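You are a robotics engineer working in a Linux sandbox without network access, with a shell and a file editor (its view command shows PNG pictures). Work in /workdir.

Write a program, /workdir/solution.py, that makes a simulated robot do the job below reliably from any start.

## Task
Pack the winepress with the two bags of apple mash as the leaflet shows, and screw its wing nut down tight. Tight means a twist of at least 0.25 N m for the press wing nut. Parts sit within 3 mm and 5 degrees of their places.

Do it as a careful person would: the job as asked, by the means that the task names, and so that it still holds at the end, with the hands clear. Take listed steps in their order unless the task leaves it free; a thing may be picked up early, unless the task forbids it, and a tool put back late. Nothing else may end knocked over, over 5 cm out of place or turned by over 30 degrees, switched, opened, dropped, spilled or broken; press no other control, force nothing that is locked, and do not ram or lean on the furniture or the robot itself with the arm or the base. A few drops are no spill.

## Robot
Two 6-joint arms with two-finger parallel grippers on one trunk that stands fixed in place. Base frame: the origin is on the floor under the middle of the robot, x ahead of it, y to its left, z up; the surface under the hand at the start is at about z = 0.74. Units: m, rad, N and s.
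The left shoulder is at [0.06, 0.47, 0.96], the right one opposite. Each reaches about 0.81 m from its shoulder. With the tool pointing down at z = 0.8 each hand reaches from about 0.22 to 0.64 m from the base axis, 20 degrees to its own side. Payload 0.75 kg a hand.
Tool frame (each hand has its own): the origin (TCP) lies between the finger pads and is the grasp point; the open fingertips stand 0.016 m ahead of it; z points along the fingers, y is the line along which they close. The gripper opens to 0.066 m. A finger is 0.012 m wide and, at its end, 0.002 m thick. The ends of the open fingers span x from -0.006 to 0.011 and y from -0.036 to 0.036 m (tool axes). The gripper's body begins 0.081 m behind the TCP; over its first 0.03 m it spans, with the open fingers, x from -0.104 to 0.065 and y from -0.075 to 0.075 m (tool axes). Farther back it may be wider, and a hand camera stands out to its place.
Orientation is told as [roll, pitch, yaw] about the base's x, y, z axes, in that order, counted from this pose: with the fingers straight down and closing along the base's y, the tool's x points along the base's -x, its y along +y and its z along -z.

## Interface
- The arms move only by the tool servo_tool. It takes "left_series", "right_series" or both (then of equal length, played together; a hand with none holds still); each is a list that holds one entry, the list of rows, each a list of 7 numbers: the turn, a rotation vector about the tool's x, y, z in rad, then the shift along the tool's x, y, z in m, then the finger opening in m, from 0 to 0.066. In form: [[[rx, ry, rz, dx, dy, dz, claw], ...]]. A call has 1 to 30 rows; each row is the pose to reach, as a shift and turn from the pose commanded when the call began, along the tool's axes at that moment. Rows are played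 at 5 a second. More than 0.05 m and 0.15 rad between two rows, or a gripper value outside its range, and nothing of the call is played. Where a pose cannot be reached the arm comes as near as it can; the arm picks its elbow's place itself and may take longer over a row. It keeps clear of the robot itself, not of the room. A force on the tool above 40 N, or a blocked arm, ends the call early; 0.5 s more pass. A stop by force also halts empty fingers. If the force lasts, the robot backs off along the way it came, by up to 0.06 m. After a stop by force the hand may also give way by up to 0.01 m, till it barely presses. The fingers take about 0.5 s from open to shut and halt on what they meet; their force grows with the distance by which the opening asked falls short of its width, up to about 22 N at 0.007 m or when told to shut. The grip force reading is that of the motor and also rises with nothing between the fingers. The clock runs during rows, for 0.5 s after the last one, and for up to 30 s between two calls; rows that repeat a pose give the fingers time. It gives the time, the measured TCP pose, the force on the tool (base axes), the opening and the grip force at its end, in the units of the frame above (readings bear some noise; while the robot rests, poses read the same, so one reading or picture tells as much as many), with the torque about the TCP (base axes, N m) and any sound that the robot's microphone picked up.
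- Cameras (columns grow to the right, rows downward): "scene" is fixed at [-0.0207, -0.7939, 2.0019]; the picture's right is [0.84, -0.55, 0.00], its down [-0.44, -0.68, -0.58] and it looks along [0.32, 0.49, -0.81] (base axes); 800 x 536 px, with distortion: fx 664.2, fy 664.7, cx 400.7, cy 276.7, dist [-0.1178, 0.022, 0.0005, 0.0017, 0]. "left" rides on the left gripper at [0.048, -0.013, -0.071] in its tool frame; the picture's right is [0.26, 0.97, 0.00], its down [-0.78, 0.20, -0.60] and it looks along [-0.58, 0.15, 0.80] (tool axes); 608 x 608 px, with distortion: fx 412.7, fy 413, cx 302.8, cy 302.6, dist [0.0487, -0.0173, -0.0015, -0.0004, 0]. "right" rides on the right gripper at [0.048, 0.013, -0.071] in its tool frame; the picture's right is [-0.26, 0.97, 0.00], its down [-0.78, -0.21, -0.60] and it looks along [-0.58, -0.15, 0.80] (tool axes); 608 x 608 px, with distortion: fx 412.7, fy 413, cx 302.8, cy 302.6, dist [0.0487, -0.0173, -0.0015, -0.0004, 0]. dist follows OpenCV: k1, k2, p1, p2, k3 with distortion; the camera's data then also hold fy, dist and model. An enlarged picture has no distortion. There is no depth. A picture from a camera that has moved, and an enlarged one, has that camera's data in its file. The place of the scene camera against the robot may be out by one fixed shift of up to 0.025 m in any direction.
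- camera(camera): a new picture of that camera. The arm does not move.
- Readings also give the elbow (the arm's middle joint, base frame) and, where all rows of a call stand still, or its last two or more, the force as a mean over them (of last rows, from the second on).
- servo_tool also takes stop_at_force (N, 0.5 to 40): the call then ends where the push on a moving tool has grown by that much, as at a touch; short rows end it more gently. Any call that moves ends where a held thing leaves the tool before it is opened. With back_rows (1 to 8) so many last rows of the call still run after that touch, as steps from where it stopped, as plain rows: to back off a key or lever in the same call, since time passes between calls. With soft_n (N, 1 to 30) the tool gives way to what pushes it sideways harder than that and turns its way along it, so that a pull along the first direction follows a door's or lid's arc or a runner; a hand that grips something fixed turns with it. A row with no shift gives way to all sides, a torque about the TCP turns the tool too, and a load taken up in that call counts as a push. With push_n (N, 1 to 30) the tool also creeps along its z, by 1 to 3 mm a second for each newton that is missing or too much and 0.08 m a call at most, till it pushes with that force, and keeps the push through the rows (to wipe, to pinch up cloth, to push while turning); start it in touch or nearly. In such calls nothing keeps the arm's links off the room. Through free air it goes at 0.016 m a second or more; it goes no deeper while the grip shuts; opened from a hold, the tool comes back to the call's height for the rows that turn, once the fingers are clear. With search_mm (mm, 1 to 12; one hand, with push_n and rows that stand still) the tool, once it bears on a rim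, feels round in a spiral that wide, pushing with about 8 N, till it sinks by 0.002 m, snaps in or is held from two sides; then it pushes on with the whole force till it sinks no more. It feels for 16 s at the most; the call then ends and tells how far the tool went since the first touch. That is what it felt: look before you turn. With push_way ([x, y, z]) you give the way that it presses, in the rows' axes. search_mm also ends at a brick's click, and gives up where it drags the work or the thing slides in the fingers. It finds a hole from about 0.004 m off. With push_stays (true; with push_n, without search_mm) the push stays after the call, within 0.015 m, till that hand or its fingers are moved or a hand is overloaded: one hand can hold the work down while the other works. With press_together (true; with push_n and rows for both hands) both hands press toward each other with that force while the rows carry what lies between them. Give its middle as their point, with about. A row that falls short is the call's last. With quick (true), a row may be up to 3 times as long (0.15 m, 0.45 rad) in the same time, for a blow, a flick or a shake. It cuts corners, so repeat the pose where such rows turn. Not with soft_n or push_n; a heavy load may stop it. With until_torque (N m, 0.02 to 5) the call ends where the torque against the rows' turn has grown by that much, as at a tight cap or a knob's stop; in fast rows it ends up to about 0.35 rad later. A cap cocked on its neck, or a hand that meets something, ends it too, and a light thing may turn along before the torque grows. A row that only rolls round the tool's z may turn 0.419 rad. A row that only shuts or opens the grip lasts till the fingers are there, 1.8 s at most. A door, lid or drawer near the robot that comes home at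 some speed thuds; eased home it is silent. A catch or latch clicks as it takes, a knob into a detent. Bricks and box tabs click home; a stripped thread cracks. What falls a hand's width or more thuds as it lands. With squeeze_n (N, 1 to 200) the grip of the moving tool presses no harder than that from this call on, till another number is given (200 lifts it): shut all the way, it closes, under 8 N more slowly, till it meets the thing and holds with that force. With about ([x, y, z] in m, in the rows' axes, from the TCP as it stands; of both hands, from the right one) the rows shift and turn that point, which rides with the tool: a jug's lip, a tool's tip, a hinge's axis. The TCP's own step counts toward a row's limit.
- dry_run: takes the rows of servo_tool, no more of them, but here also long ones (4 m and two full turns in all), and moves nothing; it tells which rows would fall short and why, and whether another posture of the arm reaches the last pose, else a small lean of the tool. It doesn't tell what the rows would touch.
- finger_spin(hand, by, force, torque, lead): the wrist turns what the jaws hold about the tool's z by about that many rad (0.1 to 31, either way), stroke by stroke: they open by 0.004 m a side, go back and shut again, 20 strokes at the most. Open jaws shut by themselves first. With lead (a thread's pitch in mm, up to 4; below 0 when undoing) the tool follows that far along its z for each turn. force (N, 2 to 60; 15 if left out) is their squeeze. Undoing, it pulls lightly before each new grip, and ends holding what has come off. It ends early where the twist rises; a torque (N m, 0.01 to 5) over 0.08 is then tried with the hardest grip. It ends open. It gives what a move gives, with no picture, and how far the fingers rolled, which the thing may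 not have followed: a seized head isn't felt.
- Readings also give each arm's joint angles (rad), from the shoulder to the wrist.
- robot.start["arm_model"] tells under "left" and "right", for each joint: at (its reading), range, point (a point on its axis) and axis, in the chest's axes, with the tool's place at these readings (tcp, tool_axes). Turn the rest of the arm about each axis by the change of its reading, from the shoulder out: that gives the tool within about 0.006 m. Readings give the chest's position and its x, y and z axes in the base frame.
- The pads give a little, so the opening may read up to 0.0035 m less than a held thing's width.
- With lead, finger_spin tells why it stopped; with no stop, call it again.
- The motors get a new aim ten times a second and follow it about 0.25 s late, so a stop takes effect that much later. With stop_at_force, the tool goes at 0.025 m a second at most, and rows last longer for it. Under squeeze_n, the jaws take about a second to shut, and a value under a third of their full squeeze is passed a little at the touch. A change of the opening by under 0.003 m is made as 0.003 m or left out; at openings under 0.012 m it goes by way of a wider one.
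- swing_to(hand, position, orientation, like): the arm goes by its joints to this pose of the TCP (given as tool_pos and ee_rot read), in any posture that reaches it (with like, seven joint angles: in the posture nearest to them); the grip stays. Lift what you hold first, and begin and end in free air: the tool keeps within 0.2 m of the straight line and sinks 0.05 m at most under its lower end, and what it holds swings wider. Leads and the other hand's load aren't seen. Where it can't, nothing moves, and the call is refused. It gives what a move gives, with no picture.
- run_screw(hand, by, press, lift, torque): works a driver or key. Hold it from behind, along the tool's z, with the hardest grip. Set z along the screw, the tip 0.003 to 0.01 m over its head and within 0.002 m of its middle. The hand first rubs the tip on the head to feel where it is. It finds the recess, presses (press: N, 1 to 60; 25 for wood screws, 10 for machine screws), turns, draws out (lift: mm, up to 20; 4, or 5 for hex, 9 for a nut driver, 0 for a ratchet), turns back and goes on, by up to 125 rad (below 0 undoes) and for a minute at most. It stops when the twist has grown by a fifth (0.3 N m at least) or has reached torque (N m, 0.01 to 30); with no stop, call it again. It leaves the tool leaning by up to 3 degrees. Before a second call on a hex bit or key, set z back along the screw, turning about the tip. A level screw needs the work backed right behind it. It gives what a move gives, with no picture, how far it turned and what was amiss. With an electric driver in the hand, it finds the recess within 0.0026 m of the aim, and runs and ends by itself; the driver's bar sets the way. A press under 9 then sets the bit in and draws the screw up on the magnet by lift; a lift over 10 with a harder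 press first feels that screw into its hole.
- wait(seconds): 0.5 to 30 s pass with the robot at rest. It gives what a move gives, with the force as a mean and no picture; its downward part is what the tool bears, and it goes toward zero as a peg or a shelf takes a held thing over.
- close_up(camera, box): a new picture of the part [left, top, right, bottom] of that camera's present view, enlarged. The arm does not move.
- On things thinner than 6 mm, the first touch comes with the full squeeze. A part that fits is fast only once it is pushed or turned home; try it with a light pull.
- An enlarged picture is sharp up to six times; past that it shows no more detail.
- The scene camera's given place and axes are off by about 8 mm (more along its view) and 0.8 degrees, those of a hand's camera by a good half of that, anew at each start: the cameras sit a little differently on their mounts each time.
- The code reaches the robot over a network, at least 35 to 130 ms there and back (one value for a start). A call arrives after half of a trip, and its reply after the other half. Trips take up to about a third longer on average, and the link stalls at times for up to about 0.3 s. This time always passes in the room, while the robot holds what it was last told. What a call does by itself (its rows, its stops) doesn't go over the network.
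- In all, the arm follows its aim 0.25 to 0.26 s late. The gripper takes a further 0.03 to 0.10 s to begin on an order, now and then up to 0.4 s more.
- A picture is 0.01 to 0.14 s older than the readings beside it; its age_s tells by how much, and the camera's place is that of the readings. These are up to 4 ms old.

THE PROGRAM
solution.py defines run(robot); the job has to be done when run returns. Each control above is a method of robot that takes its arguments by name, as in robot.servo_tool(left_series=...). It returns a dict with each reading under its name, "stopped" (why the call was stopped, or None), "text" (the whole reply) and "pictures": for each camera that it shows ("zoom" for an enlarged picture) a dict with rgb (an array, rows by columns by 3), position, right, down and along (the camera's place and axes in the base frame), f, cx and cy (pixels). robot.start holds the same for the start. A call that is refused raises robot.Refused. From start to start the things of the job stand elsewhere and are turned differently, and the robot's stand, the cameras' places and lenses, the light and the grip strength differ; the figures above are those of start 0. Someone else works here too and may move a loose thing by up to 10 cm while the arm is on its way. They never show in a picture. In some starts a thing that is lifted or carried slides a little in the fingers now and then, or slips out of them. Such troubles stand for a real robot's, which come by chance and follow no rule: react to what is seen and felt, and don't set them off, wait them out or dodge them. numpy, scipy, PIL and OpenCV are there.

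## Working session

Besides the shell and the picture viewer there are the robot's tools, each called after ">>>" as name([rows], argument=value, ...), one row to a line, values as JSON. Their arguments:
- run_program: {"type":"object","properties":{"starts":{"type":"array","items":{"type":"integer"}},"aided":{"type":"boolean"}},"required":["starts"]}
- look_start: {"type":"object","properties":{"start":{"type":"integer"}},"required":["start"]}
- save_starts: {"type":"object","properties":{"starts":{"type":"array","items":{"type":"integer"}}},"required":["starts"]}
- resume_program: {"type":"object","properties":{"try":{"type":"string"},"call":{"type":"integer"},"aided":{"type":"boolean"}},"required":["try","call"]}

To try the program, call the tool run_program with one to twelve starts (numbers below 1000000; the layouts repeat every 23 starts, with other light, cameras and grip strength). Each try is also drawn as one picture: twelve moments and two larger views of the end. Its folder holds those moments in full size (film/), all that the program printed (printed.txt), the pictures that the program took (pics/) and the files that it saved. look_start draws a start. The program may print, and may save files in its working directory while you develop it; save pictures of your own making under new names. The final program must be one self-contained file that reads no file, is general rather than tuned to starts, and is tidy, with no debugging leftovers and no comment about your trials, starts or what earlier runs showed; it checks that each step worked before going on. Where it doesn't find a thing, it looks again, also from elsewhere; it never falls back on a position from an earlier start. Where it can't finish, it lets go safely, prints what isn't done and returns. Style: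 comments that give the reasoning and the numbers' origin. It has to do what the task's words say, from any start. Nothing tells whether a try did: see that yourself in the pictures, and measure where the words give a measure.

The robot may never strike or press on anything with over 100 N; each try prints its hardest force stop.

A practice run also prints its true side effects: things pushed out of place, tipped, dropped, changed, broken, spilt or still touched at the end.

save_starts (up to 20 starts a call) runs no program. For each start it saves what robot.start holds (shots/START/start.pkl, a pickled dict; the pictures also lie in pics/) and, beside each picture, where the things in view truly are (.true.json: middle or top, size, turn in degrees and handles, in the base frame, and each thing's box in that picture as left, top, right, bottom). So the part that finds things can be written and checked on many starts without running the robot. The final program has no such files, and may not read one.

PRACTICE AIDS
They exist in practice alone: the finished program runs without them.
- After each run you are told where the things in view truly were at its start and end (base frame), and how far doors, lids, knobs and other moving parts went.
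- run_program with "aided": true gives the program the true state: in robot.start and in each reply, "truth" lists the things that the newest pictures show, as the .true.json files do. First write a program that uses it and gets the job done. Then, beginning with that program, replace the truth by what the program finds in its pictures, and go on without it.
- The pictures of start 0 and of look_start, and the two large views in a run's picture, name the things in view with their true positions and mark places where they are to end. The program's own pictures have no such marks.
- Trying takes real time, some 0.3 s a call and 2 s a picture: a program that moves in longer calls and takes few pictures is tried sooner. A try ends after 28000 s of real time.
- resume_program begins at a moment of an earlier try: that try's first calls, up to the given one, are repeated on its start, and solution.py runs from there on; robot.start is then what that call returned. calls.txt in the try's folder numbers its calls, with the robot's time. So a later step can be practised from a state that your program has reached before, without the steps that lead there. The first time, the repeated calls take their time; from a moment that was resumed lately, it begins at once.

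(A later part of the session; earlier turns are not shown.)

```bash
cd /workdir && wc -l src/* dev/*.py && cat src/10_math.py src/20_solid.py src/25_parts.py
```

```text
    85 src/10_math.py
   103 src/20_solid.py
    86 src/25_parts.py
    96 src/35_view.py
   205 src/40_fit.py
    88 src/45_search.py
   223 src/50_arm.py
    90 src/55_kinds.py
   119 src/60_room.py
   160 src/65_plan.py
   220 src/70_bench.py
   156 src/80_job.py
    23 dev/armfit.py
    74 dev/ba.py
    36 dev/base0.py
    23 dev/cam0.py
     6 dev/env.py
     5 dev/exp_cal.py
    22 dev/exp_nut.py
     8 dev/exp_run.py
    16 dev/exp_tuck.py
   126 dev/hook.py
    53 dev/kin0.py
    10 dev/off.py
    32 dev/plan_dry.py
    74 dev/shapes_p.py
    24 dev/survey_test.py
    16 dev/top.py
    35 dev/util.py
  2214 total
from functools import lru_cache

import cv2
import numpy as np
from scipy import ndimage
from scipy.optimize import least_squares
from scipy.spatial import ConvexHull
from scipy.spatial.transform import Rotation

MM = 1e-3
DEG = np.pi / 180
TABLE = 0.74                        # height of the work top, from the task sheet
UP = np.array([0.0, 0.0, 1.0])


# ---------------------------------------------------------------- poses (4 x 4 matrices)

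def turn(vector):
    return cv2.Rodrigues(np.asarray(vector, float))[0]


def turn_of(rot):
    return Rotation.from_matrix(rot).as_rotvec()


def about(axis, angle):
    """Rotations about x, y or z (axis 0, 1, 2) for an array of angles."""
    out, i, j = np.zeros(np.shape(angle) + (3, 3)), (axis + 1) % 3, (axis + 2) % 3
    out[..., axis, axis] = 1
    out[..., i, i] = out[..., j, j] = np.cos(angle)
    out[..., j, i], out[..., i, j] = np.sin(angle), -np.sin(angle)
    return out


def pose(at=(0, 0, 0), rot=np.eye(3)):
    out = np.zeros(np.shape(at)[:-1] + (4, 4))
    out[..., :3, :3], out[..., :3, 3], out[..., 3, 3] = rot, at, 1
    return out


def flat(x=0.0, y=0.0, z=0.0, yaw=0.0):
    return pose((x, y, z), about(2, yaw))


def inv(t):
    return pose(-t[:3, :3].T @ t[:3, 3], t[:3, :3].T)


def apply(t, points):
    return np.asarray(points) @ t[:3, :3].T + t[:3, 3]


def step(six):
    """The pose for a shift (first three numbers) and a rotation vector (last three)."""
    return pose(six[:3], turn(six[3:]))


def step_of(t):
    return np.r_[t[:3, 3], turn_of(t[:3, :3])]


def shifted(t, by):
    return pose(t[..., :3, 3] + by, t[..., :3, :3])


def yaw_of(t):
    return np.arctan2(t[1, 0] - t[0, 1], t[0, 0] + t[1, 1])


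def wrap(angle, period=2 * np.pi):
    return (angle + period / 2) % period - period / 2


def norm(v):
    return np.linalg.norm(v, axis=-1)


def unit(v):
    return v / np.maximum(norm(v), 1e-12)[..., None]


def square(axes):
    """The rotation nearest to three rounded axes."""
    u, _, v = np.linalg.svd(np.array(axes, float).T)
    return u @ v


# ---------------------------------------------------------------- solids

GREEN, RED, WOOD, BROWN, CLOTH, BLACK, PAPER, OTHER = range(8)


class Shape:
    """A union of convex pieces, each given as (colour, its corners in mm)."""

    def __init__(self, pieces):
        corners, edges, sides, planes, owner = [], [], [], [], []
        for index, (_, points) in enumerate(pieces):
            points = np.reshape(points, (-1, 3)) * MM
            hull = ConvexHull(points)
            # Triangles that lie in one plane make one face, and only edges between faces are kept.
            face = (abs(hull.equations[:, None] - hull.equations).max(-1) < 1e-6).argmax(1)
            first, face = np.unique(face, return_inverse=True)
            triangle, corner = np.nonzero(face[:, None] < face[hull.neighbors])
            edges.append(sum(map(len, corners)) + hull.simplices[triangle[:, None], (corner[:, None] + (1, 2)) % 3])
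            sides.append(sum(map(len, planes)) + np.c_[face[triangle], face[hull.neighbors[triangle, corner]]])
            owner += [index] * len(triangle)
            corners.append(points)
            planes.append(hull.equations[first] * (1, 1, 1, -1))
        self.pieces = corners
        self.colour = np.array([colour for colour, _ in pieces])
        self.corners, self.planes = np.vstack(corners), np.vstack(planes)
        self.edges, self.sides, self.owner = np.vstack(edges), np.vstack(sides), np.array(owner)
        self.middles = np.array([(p.min(0) + p.max(0)) / 2 for p in corners])
        self.radii = np.array([norm(p - m).max() for p, m in zip(corners, self.middles)])
        self.middle = (self.corners.min(0) + self.corners.max(0)) / 2
        self.half = self.corners.max(0) - self.middle
        self.radius = norm(self.corners - self.middle).max()
        self.piece_planes, self.firsts = planes, np.cumsum([0] + [len(p) for p in planes[:-1]])

    def distance(self, points):
        """A lower bound of each point's distance from the shape; below zero inside it."""
        beyond = points @ self.planes[:, :3].T.astype(np.float32) - self.planes[:, 3].astype(np.float32)
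        return np.maximum.reduceat(beyond, self.firsts, axis=1).min(1)

    @lru_cache
    def cloud(self, spacing):
        """Points on the corners, edges and faces, about `spacing` apart."""
        points = [self.corners] + [np.linspace(a, b, int(norm(b - a) / spacing) + 2) for a, b in self.corners[self.edges]]
        for corners, planes in zip(self.pieces, self.piece_planes):
            grid = np.stack(np.meshgrid(*map(np.arange, corners.min(0), corners.max(0), [spacing] * 3)), -1).reshape(-1, 3)
            beyond = grid @ planes[:, :3].T - planes[:, 3]
            skin = (beyond.max(1) < 1e-6) & (beyond.max(1) > -spacing)
            points.append((grid - beyond.max(1)[:, None] * planes[beyond.argmax(1), :3])[skin])
        points = np.vstack(points)
        first = np.unique(np.round(points / spacing), axis=0, return_index=True)[1]
        return points[np.union1d(first, np.arange(len(self.corners) if len(self.corners) < 50 else 0))]

    def cast(self, origin, rays):
        """Distance, piece and face normal at which each unit ray first meets the shape."""
        depth, piece = np.full(len(rays), np.inf), np.zeros(len(rays), int)
        normal = np.zeros((len(rays), 3))
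        to = self.middles - origin
        near = (rays @ to.T) ** 2 > (to ** 2).sum(1) - self.radii ** 2
        for index in np.flatnonzero(near.any(0)):
            which, planes = np.flatnonzero(near[:, index]), self.piece_planes[index]
            slope = rays[which] @ planes[:, :3].T
            reach = (planes[:, 3] - planes[:, :3] @ origin) / np.where(slope == 0, 1e-12, slope)
            enter = np.where(slope < 0, reach, -np.inf)
            leave = np.where(slope >= 0, reach, np.inf).min(1)
            face, first = enter.argmax(1), enter.max(1)
            hit = (first < leave) & (first > 0) & (first < depth[which])
            which = which[hit]
            depth[which], piece[which], normal[which] = first[hit], index, planes[face[hit], :3]
        return depth, piece, normal


def prism(outline, low, high):
    return [[(x, y, z) for x, y in outline] for z in (low, high)]


def box(x0, x1, y0, y1, z0, z1):
    return prism([(x0, y0), (x1, y0), (x1, y1), (x0, y1)], z0, z1)


def arc(radius, start, end, count):
    return [(radius * np.cos(a), radius * np.sin(a)) for a in np.linspace(start, end, count)]


def lathe(profile, count, x=0.0, y=0.0):
    """A round piece about an upright axis; profile lists (radius, height)."""
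    return [[(x + u, y + v, z) for u, v in arc(r, 0, 2 * np.pi, count + 1)[:-1]] for r, z in profile]


def hoop(inner, outer, low, high, start, end, count):
    cuts = np.linspace(start, end, count + 1)
    return [prism(arc(outer, a, b, 2) + arc(inner, b, a, 2), low, high)
            for a, b in zip(cuts, cuts[1:])]


def turned(rings, vector):
    return np.array(rings, float) @ turn(vector).T


def segment(radius, cut, count):
    """The part of a circle beyond the line x = cut."""
    half = np.arccos(cut / radius)
    return arc(radius, -half, half, count)


# ---------------------------------------------------------------- the things (mm, measured in pictures)

def press_shape():
    """Origin on the table under the spindle, the spout towards -x, the rib along y."""
    rib = [[(-2, y, 55), (2, y, 55), (2, y, 68), (0, y, 72), (-2, y, 68)] for y in (-80, 80)]
    pieces = [(RED, lathe([(86.5, 52), (86.5, 55)], 24)),
              (RED, lathe([(55, 55), (55, 60.5), (52.2, 64)], 40)), (RED, rib),
              (BLACK, lathe([(6.8, 64), (6.8, 223), (4.8, 225)], 16))]
    pieces += [(RED, rings) for rings in hoop(85, 90, 55, 70, 0, 2 * np.pi, 48)]
    leg = [box(88.4, 100, -8.2, 8.2, 5.5, 0)[0], box(52, 74, -8.2, 8.2, 52, 0)[0]]
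    for angle in (0, 120 * DEG, -120 * DEG):
        pieces += [(RED, turned(rings, (0, 0, angle))) for rings in (box(85, 121.6, -12.3, 12.3, 0, 5.5), leg)]
    return Shape(pieces + [(RED, box(-108, -89, -6, 6, 47, 59)), (RED, box(-119, -107, -6, 6, 38, 52))])


def bag_shape():
    """As for all half-round parts: origin under the middle of the arc, which bulges along x."""
    levels = ((46.5, 12, 0), (50.7, 9.5, 6), (50.7, 9.7, 61), (49, 11, 65.5), (44, 15, 68))
    return Shape([(CLOTH, [[(x, y, z) for x, y in segment(r, cut, 15)] for r, cut, z in levels])])


def basket_shape():
    pieces = [(WOOD, turned(box(57.3, 64.9, -9.2, 9.2, 0, 90), (0, 0, a))) for a in STAVES]
    for low, high in ((15.8, 30.5), (72, 87)):
        pieces += [(RED, rings) for rings in hoop(66, 67.2, low, high, -85.9 * DEG, 85.9 * DEG, 16)]
    return Shape(pieces + [(RED, lathe([(6.9, 70.5), (6.9, 90.5)], 16, SOCKET[0], side * SOCKET[1]))
                           for side in (1, -1)])


def board_shape():
    wing = [(2, 8.8)] + arc(54.8, 9.2 * DEG, 87.9 * DEG, 9)
    outlines = wing, [(x, -y) for x, y in wing], [(8.5, 8.8), (8.5, -8.8)] + arc(54.8, -9.2 * DEG, 9.2 * DEG, 3)
    return Shape([(BROWN, prism(outline, 0, 13.8)) for outline in outlines]
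                 + [(BROWN, box(19.3, 37, -38.8, 38.8, 13.8, 30))])


def pin_shape():
    """Origin under the head, which is wide along x; the two prongs hang below."""
    head = [(-15.8, 0), (15.8, 0), (15.8, 16.5), (12.3, 20), (-12.3, 20), (-15.8, 16.5)]
    return Shape([(BLACK, [[(x, y, z) for x, z in head] for y in (-3.6, 3.6)])]
                 + [(BLACK, lathe([(2.5, -24), (2.5, 0)], 12, side * SOCKET[0], 0)) for side in (1, -1)])


def nut_shape():
    """Origin under the flange, the wings along x."""
    pieces = [lathe([(34, 0), (34, 3.9), (15.7, 7.4)], 32), lathe([(15.7, 7.4), (15.7, 32.8)], 24)]
    for profile in ([(5.4, 10), (5.4, 47.5)], [(5.4, 46.5), (8.4, 52.5), (7.1, 57.5), (3.5, 61)]):
        pieces += [turned(lathe(profile, 12), (0, side * np.pi / 2, 0)) + (0, 0, 25.3) for side in (1, -1)]
    return Shape([(BLACK, rings) for rings in pieces])


def finger_pieces(side, fat=0.0):
    """In the tool's axes, with the gripping face at y = 0, and fatter all round if asked."""
    levels = ((-1.3, 8.7, 0, 1.7, 14), (-15.3, 16.3, 3.9, 19.5, -25), (-25, 22, 6, 24, -52))
    rings = np.array([box(x0 - fat, x1 + fat, y0 - fat, y1 + fat, z + fat, 0)[0]
                      for x0, x1, y0, y1, z in levels]) * (1, side, 1)
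    return [(BLACK, rings[:2]), (BLACK, rings[1:]), (BLACK, np.array(box(-25, 31, 6, 24, -74, -42)) * (1, side, 1))]


def palm_shape(side):
    """Rail, motor, the housing behind the hand and the hand camera on its stalk."""
    boxes = ((-21, 21, -75, 75, -100, -74), (-39, 22, -30, 30, -165, -86), (-114, -39, -26, 26, -142, -96),
             (21, 65, -13 * side - 13, -13 * side + 13, -96, -73))
    return Shape([(BLACK, box(*b)) for b in boxes])


@lru_cache
def limb_shape(length):
    return Shape([(BLACK, lathe([(38, -25), (38, length / MM + 25)], 8))])


STAVES = np.linspace(-75.1, 75.1, 8) * DEG
SOCKET = (10.6, 75.5)
PRESS, BAG, BASKET, BOARD, PIN, NUT = (press_shape(), bag_shape(), basket_shape(), board_shape(),
                                       pin_shape(), nut_shape())
BLOCK = Shape([(WOOD, box(-42.5, 42.5, -12, 12, 0, 22))])
HOLDER = Shape([(WOOD, box(-50, 50, -26, 26, 0, 30))])
FULL_HOLDER = Shape([(WOOD, box(-50, 50, -26, 26, 0, 30))] + [(BLACK, box(x - 3.6, x + 3.6, -15.8, 15.8, 30, 50)) for x in (26, -26)])
HOLES = [flat(x * MM, 0, 30 * MM, np.pi / 2) for x in (26, -26)]      # where the pins stand in their holder
FINGERS, FAT_FINGERS = ({side: Shape(finger_pieces(side, fat)) for side in (1, -1)} for fat in (0.0, 1.2))
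FINGER_TIPS, FINGER_ROOTS = ({side: Shape(finger_pieces(side)[part]) for side in (1, -1)} for part in (slice(1), slice(1, 3)))
# An A3 sheet that leans back by 30 degrees, in strips so that its slope shows in the height map.
LEAFLET = Shape([(PAPER, [box(x, 151, -210, 210, z, z)[0] for x, z in ((0.577 * low, low), (0.577 * low + 25, low + 43))])
                 for low in range(0, 257, 43)])
```

```bash
cd /workdir && cat src/35_view.py src/40_fit.py
```

```text
# ---------------------------------------------------------------- pictures

def colour_table():
    """The chance of each colour class for every RGB value, in steps of 4. Each class has its
    usual log(R/G) and log(G/B), and how common it is, at five levels of log brightness."""
    levels = (3.0, 4.0, 4.7, 5.3, 5.55)
    palette = {GREEN: ((-.17, -.17, -.17, -.10, -.06), (.33, .32, .27, .19, .13), (.1, .6, 2., 2., 1.), 0.75),
               RED: ((1.85, 1.5, 1.05, .65, .6), (.15, .28, .21, .10, .10), (2., 2., 2., .3, .0), 3.0),
               WOOD: ((.50, .39, .31, .14, .04), (.80, .68, .53, .34, .15), (.3, .7, 1., 1.5, 1.5), 1.1),
               BROWN: ((.68, .52, .42, .26, .18), (.85, .69, .57, .44, .35), (.3, 1., 1.2, .4, .1), 1.1),
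               CLOTH: ((.18, .14, .11, .08, .03), (.45, .36, .29, .19, .06), (.0, .1, .7, 1.5, 1.5), 1.0),
               PAPER: ((.08, .08, .07, .05, .01), (.08, .08, .08, .05, .01), (.0, .0, .3, 1.2, 1.2), 1.0),
               BLACK: ((.10, .08, .05, .04, .02), (.13, .09, .05, .02, .01), (1.5, 1.5, .7, .1, .1), 1.0)}
    logs = np.log(np.indices((64, 64, 64), np.float32) * 4 + 9.5)
    bright = logs.mean(0)
    spread = np.interp(bright, levels, (0.16, 0.09, 0.065, 0.05, 0.04))
    density = np.full((64, 64, 64, OTHER + 1), 2e-3, np.float32)
    for colour, (red, yellow, common, wider) in palette.items():
        red, yellow, common = (np.interp(bright, levels, row) for row in (red, yellow, common))
        miss = ((logs[0] - logs[1] - red) / wider) ** 2 + ((logs[1] - logs[2] - yellow) / 1.25) ** 2
        density[..., colour] += common * np.exp(-0.5 * miss / spread ** 2)
    return density / density.sum(-1, keepdims=True)


COLOURS = colour_table()
# Pale wood, brown wood, cloth and paper shade into one another, and black iron shines white in
# places. So a pixel of one class (row) counts in part for another (column).
ALIKE = np.eye(OTHER + 1, dtype=np.float32)
ALIKE[WOOD, BROWN] = ALIKE[BROWN, WOOD] = 0.7
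ALIKE[WOOD, CLOTH] = ALIKE[CLOTH, WOOD] = ALIKE[CLOTH, PAPER] = ALIKE[PAPER, CLOTH] = 0.6
ALIKE[PAPER, BLACK] = ALIKE[PAPER, WOOD] = ALIKE[BLACK, PAPER] = 0.4


def colour_chances(rgb):
    index = rgb.astype(np.uint8) >> 2
    return COLOURS[index[..., 0], index[..., 1], index[..., 2]]


class View:
    """One picture, freed of lens distortion, and the camera that took it."""

    def __init__(self, picture, camera):
        self.focal, self.centre = picture["f"], np.array([picture["cx"], picture["cy"]])
        self.camera, self.gain = camera, 1.0        # gain: pixels to a millimetre where it matters
        self.blockers, self.riders = [], []         # parts of the robot in the room, and on the camera
        rgb = np.asarray(picture["rgb"], np.uint8)
        self.size = np.array(rgb.shape[1::-1])
        if picture.get("dist") is not None:
            lens, plain = (np.array([[self.focal, 0, self.centre[0]], [0, fy, self.centre[1]], [0, 0, 1]])
                           for fy in (picture.get("fy", self.focal), self.focal))
            maps = cv2.initUndistortRectifyMap(lens, np.array(picture["dist"], float), None, plain,
                                               tuple(self.size), cv2.CV_32FC1)
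            rgb = cv2.remap(rgb, *maps, cv2.INTER_CUBIC, borderMode=cv2.BORDER_REPLICATE)
        self.rgb = cv2.GaussianBlur(rgb.astype(np.float32), (0, 0), 0.7)

    @property
    def hiders(self):
        return self.blockers + [Body(b.shape, self.camera.pose @ b.pose) for b in self.riders]

    def flatten(self, seen):
        return seen[..., :2] / np.maximum(seen[..., 2:], 1e-3) * self.focal + self.centre

    def project(self, points):
        return self.flatten(apply(inv(self.camera.pose), points))

    def rays(self, pixels):
        plane = (np.asarray(pixels, float) - self.centre) / self.focal
        return unit(np.concatenate([plane, np.ones_like(plane[..., :1])], -1)) @ self.camera.pose[:3, :3].T

    def on_level(self, pixels, height):
        origin, rays = self.camera.pose[:3, 3], self.rays(pixels)
        return origin + rays * (height - origin[2]) / np.minimum(rays[..., 2:], -1e-3)

    def grid(self, stride):
        return np.stack(np.meshgrid(*(np.arange(0, n, stride) for n in self.size)), -1)

    def inside(self, pixels, margin=0):
        return ((pixels >= margin) & (pixels <= self.size - 1 - margin)).all(-1)


def stated_pose(picture):
    return pose(picture["position"], square([picture[k] for k in ("right", "down", "along")]))


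def stitched(whole, tiles, camera):
    """One view at twice the size, with enlarged pictures of the same camera pasted in."""
    view = View(whole, camera)
    view.rgb = cv2.resize(view.rgb, None, fx=2, fy=2, interpolation=cv2.INTER_LINEAR)
    view.focal, view.centre, view.size = 2 * view.focal, 2 * view.centre + 0.5, 2 * view.size
    for tile in (View(picture, camera) for picture in tiles):
        scale = view.focal / tile.focal
        cv2.warpAffine(tile.rgb, np.c_[scale * np.eye(2), view.centre - scale * tile.centre], tuple(view.size),
                       view.rgb, borderMode=cv2.BORDER_TRANSPARENT)
    return view


# ---------------------------------------------------------------- fitting models to pictures

class Node:
    """A pose that pictures can correct. `guess` and `spread` (three shifts in m, three turns in rad)
    say what is known beforehand; without a spread it is held fixed. The spread counts in the
    room's axes, or in `frame` where one is given."""

    def __init__(self, at, spread=None):
        self.expect(at, spread)

    def expect(self, at, spread=None, frame=None):
        self.pose, self.guess, self.spread = at.copy(), at.copy(), spread
        if spread is not None:
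            local = inv(pose(at[:3, 3]) if frame is None else frame) @ at
            self.root = np.kron(np.eye(2), local[:3, :3])
            self.root[:3, 3:] = np.cross(local[:3, 3], local[:3, :3].T).T
            self.root /= np.array(spread)[:, None]


class Body(Node):
    """A shape at a pose. `rough` is how far the real surface departs from the model; a body
    without it only hides what lies behind it."""

    def __init__(self, shape, at, spread=None, rough=None):
        super().__init__(at, spread)
        self.shape, self.rough = shape, rough


def trace(bodies, origin, rays):
    """What each ray meets first: distance, body (-1: the table or the room), piece, colour, normal."""
    with np.errstate(divide="ignore"):
        depth = np.where(rays[:, 2] < -0.02, (TABLE - origin[2]) / rays[:, 2], 9.0)
    body, piece = np.full(len(rays), -1), np.zeros(len(rays), int)
    colour, normal = np.where(depth < 9, GREEN, OTHER), np.tile(UP, (len(rays), 1))
    for index, b in enumerate(bodies):
        to = apply(b.pose, b.shape.middle) - origin
        near = np.flatnonzero((rays @ to) ** 2 > to @ to - b.shape.radius ** 2)
        if len(near):
            d, p, n = b.shape.cast(apply(inv(b.pose), origin), rays[near] @ b.pose[:3, :3])
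            hit = d < depth[near]
            near = near[hit]
            depth[near], body[near], piece[near] = d[hit], index, p[hit]
            colour[near], normal[near] = b.shape.colour[p[hit]], n[hit] @ b.pose[:3, :3].T
    return depth, body, piece, colour, normal


class Lines:
    """Short search lines across the edges of the bodies that one view should show, each with
    the best few places at which the picture has such an edge."""

    def __init__(self, view, bodies, reach, spacing=7.0):
        self.view, self.bodies, self.reach = view, bodies, reach
        found = [self.sample(i, b, spacing) for i, b in enumerate(bodies) if b.rough]
        self.body, self.edge, self.share, self.point, self.pixel, self.normal, self.range, piece = (
            np.concatenate(column) for column in zip(*found))
        origin = view.camera.pose[:3, 3]
        a, b = (trace(bodies, origin, view.rays(self.pixel + side * self.normal)) for side in (-1.2, 1.2))
        # An edge shows if its own piece lies on one side of it, nothing hides the other side,
        # and the two sides differ in colour, slope or distance.
        slack = 1.5 * MM + 6 * self.range / view.focal
        own = [(s[1] == self.body) & (s[2] == piece) & (abs(s[0] - self.range) < 2 * slack) for s in (a, b)]
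        free = np.minimum(a[0], b[0]) > self.range - slack
        differ = (a[3] != b[3]) | ((a[4] * b[4]).sum(1) < 0.85) | (abs(a[0] - b[0]) > 2 * slack)
        folds = (a[3] == CLOTH) & (b[3] == CLOTH)
        keep = (own[0] | own[1]) & free & differ & ~folds
        for name in ("body", "edge", "share", "point", "pixel", "normal", "range"):
            setattr(self, name, getattr(self, name)[keep])
        self.colours = np.c_[a[3], b[3]][keep]
        rough = np.array([body.rough or 0 for body in bodies])
        self.noise = np.hypot(0.6, rough[self.body] * view.focal / self.range)
        self.offset, self.score = self.search(int(reach))

    def sample(self, index, body, spacing):
        shape, view = body.shape, self.view
        to_camera = inv(view.camera.pose) @ body.pose
        eye = inv(to_camera)[:3, 3]
        front = (shape.planes[:, :3] @ eye > shape.planes[:, 3])[shape.sides]
        crease = np.prod(shape.planes[shape.sides, :3], axis=1).sum(1) < 0.85
        ends = apply(to_camera, shape.corners)[shape.edges]
        edge = np.flatnonzero(((front[:, 0] != front[:, 1]) | (front.all(1) & crease))
                              & (ends[:, :, 2].min(1) > 0.02))
        span = np.diff(view.flatten(ends[edge]), axis=1)[:, 0]
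        count = np.minimum(np.floor(norm(span) / spacing + 0.7), 150).astype(int)
        which = np.repeat(np.arange(len(edge)), count)
        share = (np.arange(len(which)) - (np.cumsum(count) - count)[which] + 0.5) / count[which]
        edge, tips = edge[which], shape.corners[shape.edges[edge[which]]]
        point = tips[:, 0] + share[:, None] * (tips[:, 1] - tips[:, 0])
        seen = apply(to_camera, point)
        pixel = view.flatten(seen)
        columns = (np.full(len(edge), index), edge, share, point, pixel,
                   unit(span[which, ::-1] * (1, -1)), norm(seen), shape.owner[edge])
        return [column[view.inside(pixel, 5)] for column in columns]

    def search(self, reach, keep=4):
        if not len(self.pixel):
            return np.zeros((0, keep)), np.zeros((0, keep))
        along = np.arange(-reach - 4, reach + 5)
        grid = (self.pixel[:, None] + along[:, None] * self.normal[:, None]).astype(np.float32)
        aside = (1.5 * self.normal[:, None, ::-1] * (1, -1)).astype(np.float32)
        rgb = sum(cv2.remap(self.view.rgb, grid + k * aside, None, cv2.INTER_LINEAR,
                            borderMode=cv2.BORDER_REPLICATE) for k in (-1, 0, 1)) / 3
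        chance = colour_chances(rgb) @ ALIKE ** 2
        rows = np.arange(len(rgb))
        a, b = (chance[rows, :, self.colours[:, k]] for k in (0, 1))
        # Behind a body there may be anything, so the table's side need only differ from the body.
        loose = np.isin(self.colours, (GREEN, OTHER))
        a, b = (np.where(loose[:, k, None], np.maximum(x, 0.5 * (1 - y)), x)
                for k, x, y in ((0, a, b), (1, b, a)))
        before, after = (ndimage.uniform_filter1d(x, 2, axis=1) for x in (a, b))
        fits = np.sqrt(np.maximum(before[:, 2:-6] * after[:, 7:-1], 0))
        slope = norm(rgb[:, 2:] - rgb[:, :-2])
        left, mid, right = slope[:, 2:-4], slope[:, 3:-3], slope[:, 4:-2]
        contrast = mid / (rgb[:, 4:-4].mean(2) + 40)
        score = contrast ** 2 / (contrast ** 2 + 0.15 ** 2) * (fits + 0.02)
        score *= (mid >= left) & (mid > right)
        score *= np.where(self.colours[:, :1] == self.colours[:, 1:], 0.5, 1.0)
        offset = along[4:-4] + 0.5 * (right - left) / np.maximum(2 * mid - left - right, 1e-6)
        best = np.argsort(-score, axis=1)[:, :keep]
        return offset[rows[:, None], best], score[rows[:, None], best]

    def measure(self, blur):
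        """Per line: the miss in pixels, its weight, and its slopes against camera and body."""
        view = self.view
        frames = np.array([inv(view.camera.pose) @ b.pose for b in self.bodies])[self.body]
        seen = np.einsum("nij,nj->ni", frames[:, :3, :3], self.point) + frames[:, :3, 3]
        now = ((view.flatten(seen) - self.pixel) * self.normal).sum(1)
        width = np.hypot(blur, 1.5 * self.noise)
        miss = self.offset - now[:, None]
        chance = self.score * np.exp(-0.5 * (miss / width[:, None]) ** 2)
        total = chance.sum(1)
        self.match = total / (total + 0.08)
        self.miss = (chance * miss).sum(1) / (total + 1e-12)
        pull = np.c_[self.normal, -(self.normal * seen[:, :2]).sum(1) / seen[:, 2]] * view.focal / seen[:, 2:]
        in_body = np.einsum("ni,nij->nj", pull, frames[:, :3, :3])
        # Neighbouring lines share their errors, so about six of them count as one.
        weight = self.match / (6 * (self.noise ** 2 + 0.25 * blur ** 2))
        return (self.miss, weight, np.c_[-pull, np.cross(pull, seen)],
                np.c_[in_body, np.cross(self.point, in_body)])


def fit(views, bodies, reaches=(12, 5)):
    """Correct the free cameras and bodies together so that the models' edges lie on the pictures'.
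    Each round searches `reach` mm to both sides and narrows its choice step by step."""
    nodes = [n for n in dict.fromkeys([v.camera for v in views] + bodies) if n.spread is not None]
    slot = {n: slice(6 * k, 6 * k + 6) for k, n in enumerate(nodes)}
    for reach in reaches:
        every = [Lines(v, bodies + v.hiders, max(reach * v.gain, 3)) for v in views]
        for share in np.geomspace(1 / 2, 1 / 8, 6):
            hessian, gradient = np.zeros((6 * len(nodes),) * 2), np.zeros(6 * len(nodes))
            for lines in every:
                miss, weight, by_camera, by_body = lines.measure(max(share * lines.reach, 0.6))
                slopes = np.zeros((len(miss), 6 * len(nodes)))
                if lines.view.camera in slot:
                    slopes[:, slot[lines.view.camera]] = by_camera
                for index, body in enumerate(lines.bodies):
                    if body in slot:
                        slopes[lines.body == index, slot[body]] = by_body[lines.body == index]
                hessian += slopes.T @ (slopes * weight[:, None])
                gradient += slopes.T @ (weight * miss)
            for n in nodes:
                n.information = hessian[slot[n], slot[n]].copy()
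                hessian[slot[n], slot[n]] += n.root.T @ n.root
                gradient[slot[n]] += n.root.T @ n.root @ step_of(inv(n.pose) @ n.guess)
            cov = np.linalg.inv(hessian) if nodes else None
            for n in nodes:
                n.pose, n.cov = n.pose @ step(cov[slot[n]] @ gradient), cov[slot[n], slot[n]]
    for lines in every:
        lines.measure(max(0.4 * lines.view.gain, 0.8))
    return every


def support(every, *bodies):
    """How many lines should show these bodies, and the share of them that found their edge."""
    match = np.concatenate([lines.match[np.isin(lines.body, [k for k, b in enumerate(lines.bodies) if b in bodies])]
                            for lines in every])
    return len(match), (match > 0.5).mean() if len(match) else 0.0


def align(view, bodies, angle, roll):
    """Turn the camera by up to `angle` (and `roll` about its axis) to where the colours of the
    picture best match those of the bodies: a start for fit() that needs no nearby edges."""
    stride = 6
    grid = view.grid(stride)
    small = cv2.blur(view.rgb, (3, 3))[::stride, ::stride]
    chance = colour_chances(small) @ ALIKE
    hidden = trace(view.hiders, view.camera.pose[:3, 3], view.rays(grid.reshape(-1, 2)))[1] >= 0
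    chance[hidden.reshape(small.shape[:2])] = 0.4
    chance = np.pad(cv2.GaussianBlur(chance, (0, 0), 0.7), ((1, 1), (1, 1), (0, 0)), constant_values=0.4)
    for scale in (1.0, 0.3):
        rays = view.rays(grid.reshape(-1, 2))
        _, body, _, colour, _ = trace(bodies, view.camera.pose[:3, 3], rays)
        near = ndimage.binary_dilation((body >= 0).reshape(small.shape[:2]), iterations=2).ravel()
        use = np.flatnonzero(near & (colour != OTHER))
        if not len(use):
            return
        use = use[::1 + len(use) // 1200]
        local = (rays[use] @ view.camera.pose[:3, :3]).astype(np.float32)
        tilts = np.linspace(-1, 1, 13) * angle * scale
        turns = np.stack(np.meshgrid(tilts, tilts, np.linspace(-1, 1, 5) * roll * scale), -1).reshape(-1, 3)
        cell = view.flatten(local @ Rotation.from_rotvec(turns).as_matrix().astype(np.float32)) / stride
        u, v = (np.clip(cell[..., k] + 1.5, 0, chance.shape[1 - k] - 1).astype(int) for k in (0, 1))
        best = chance[v, u, colour[use]].mean(1).argmax()
        view.camera.pose = view.camera.pose @ pose(rot=turn(turns[best]))
```

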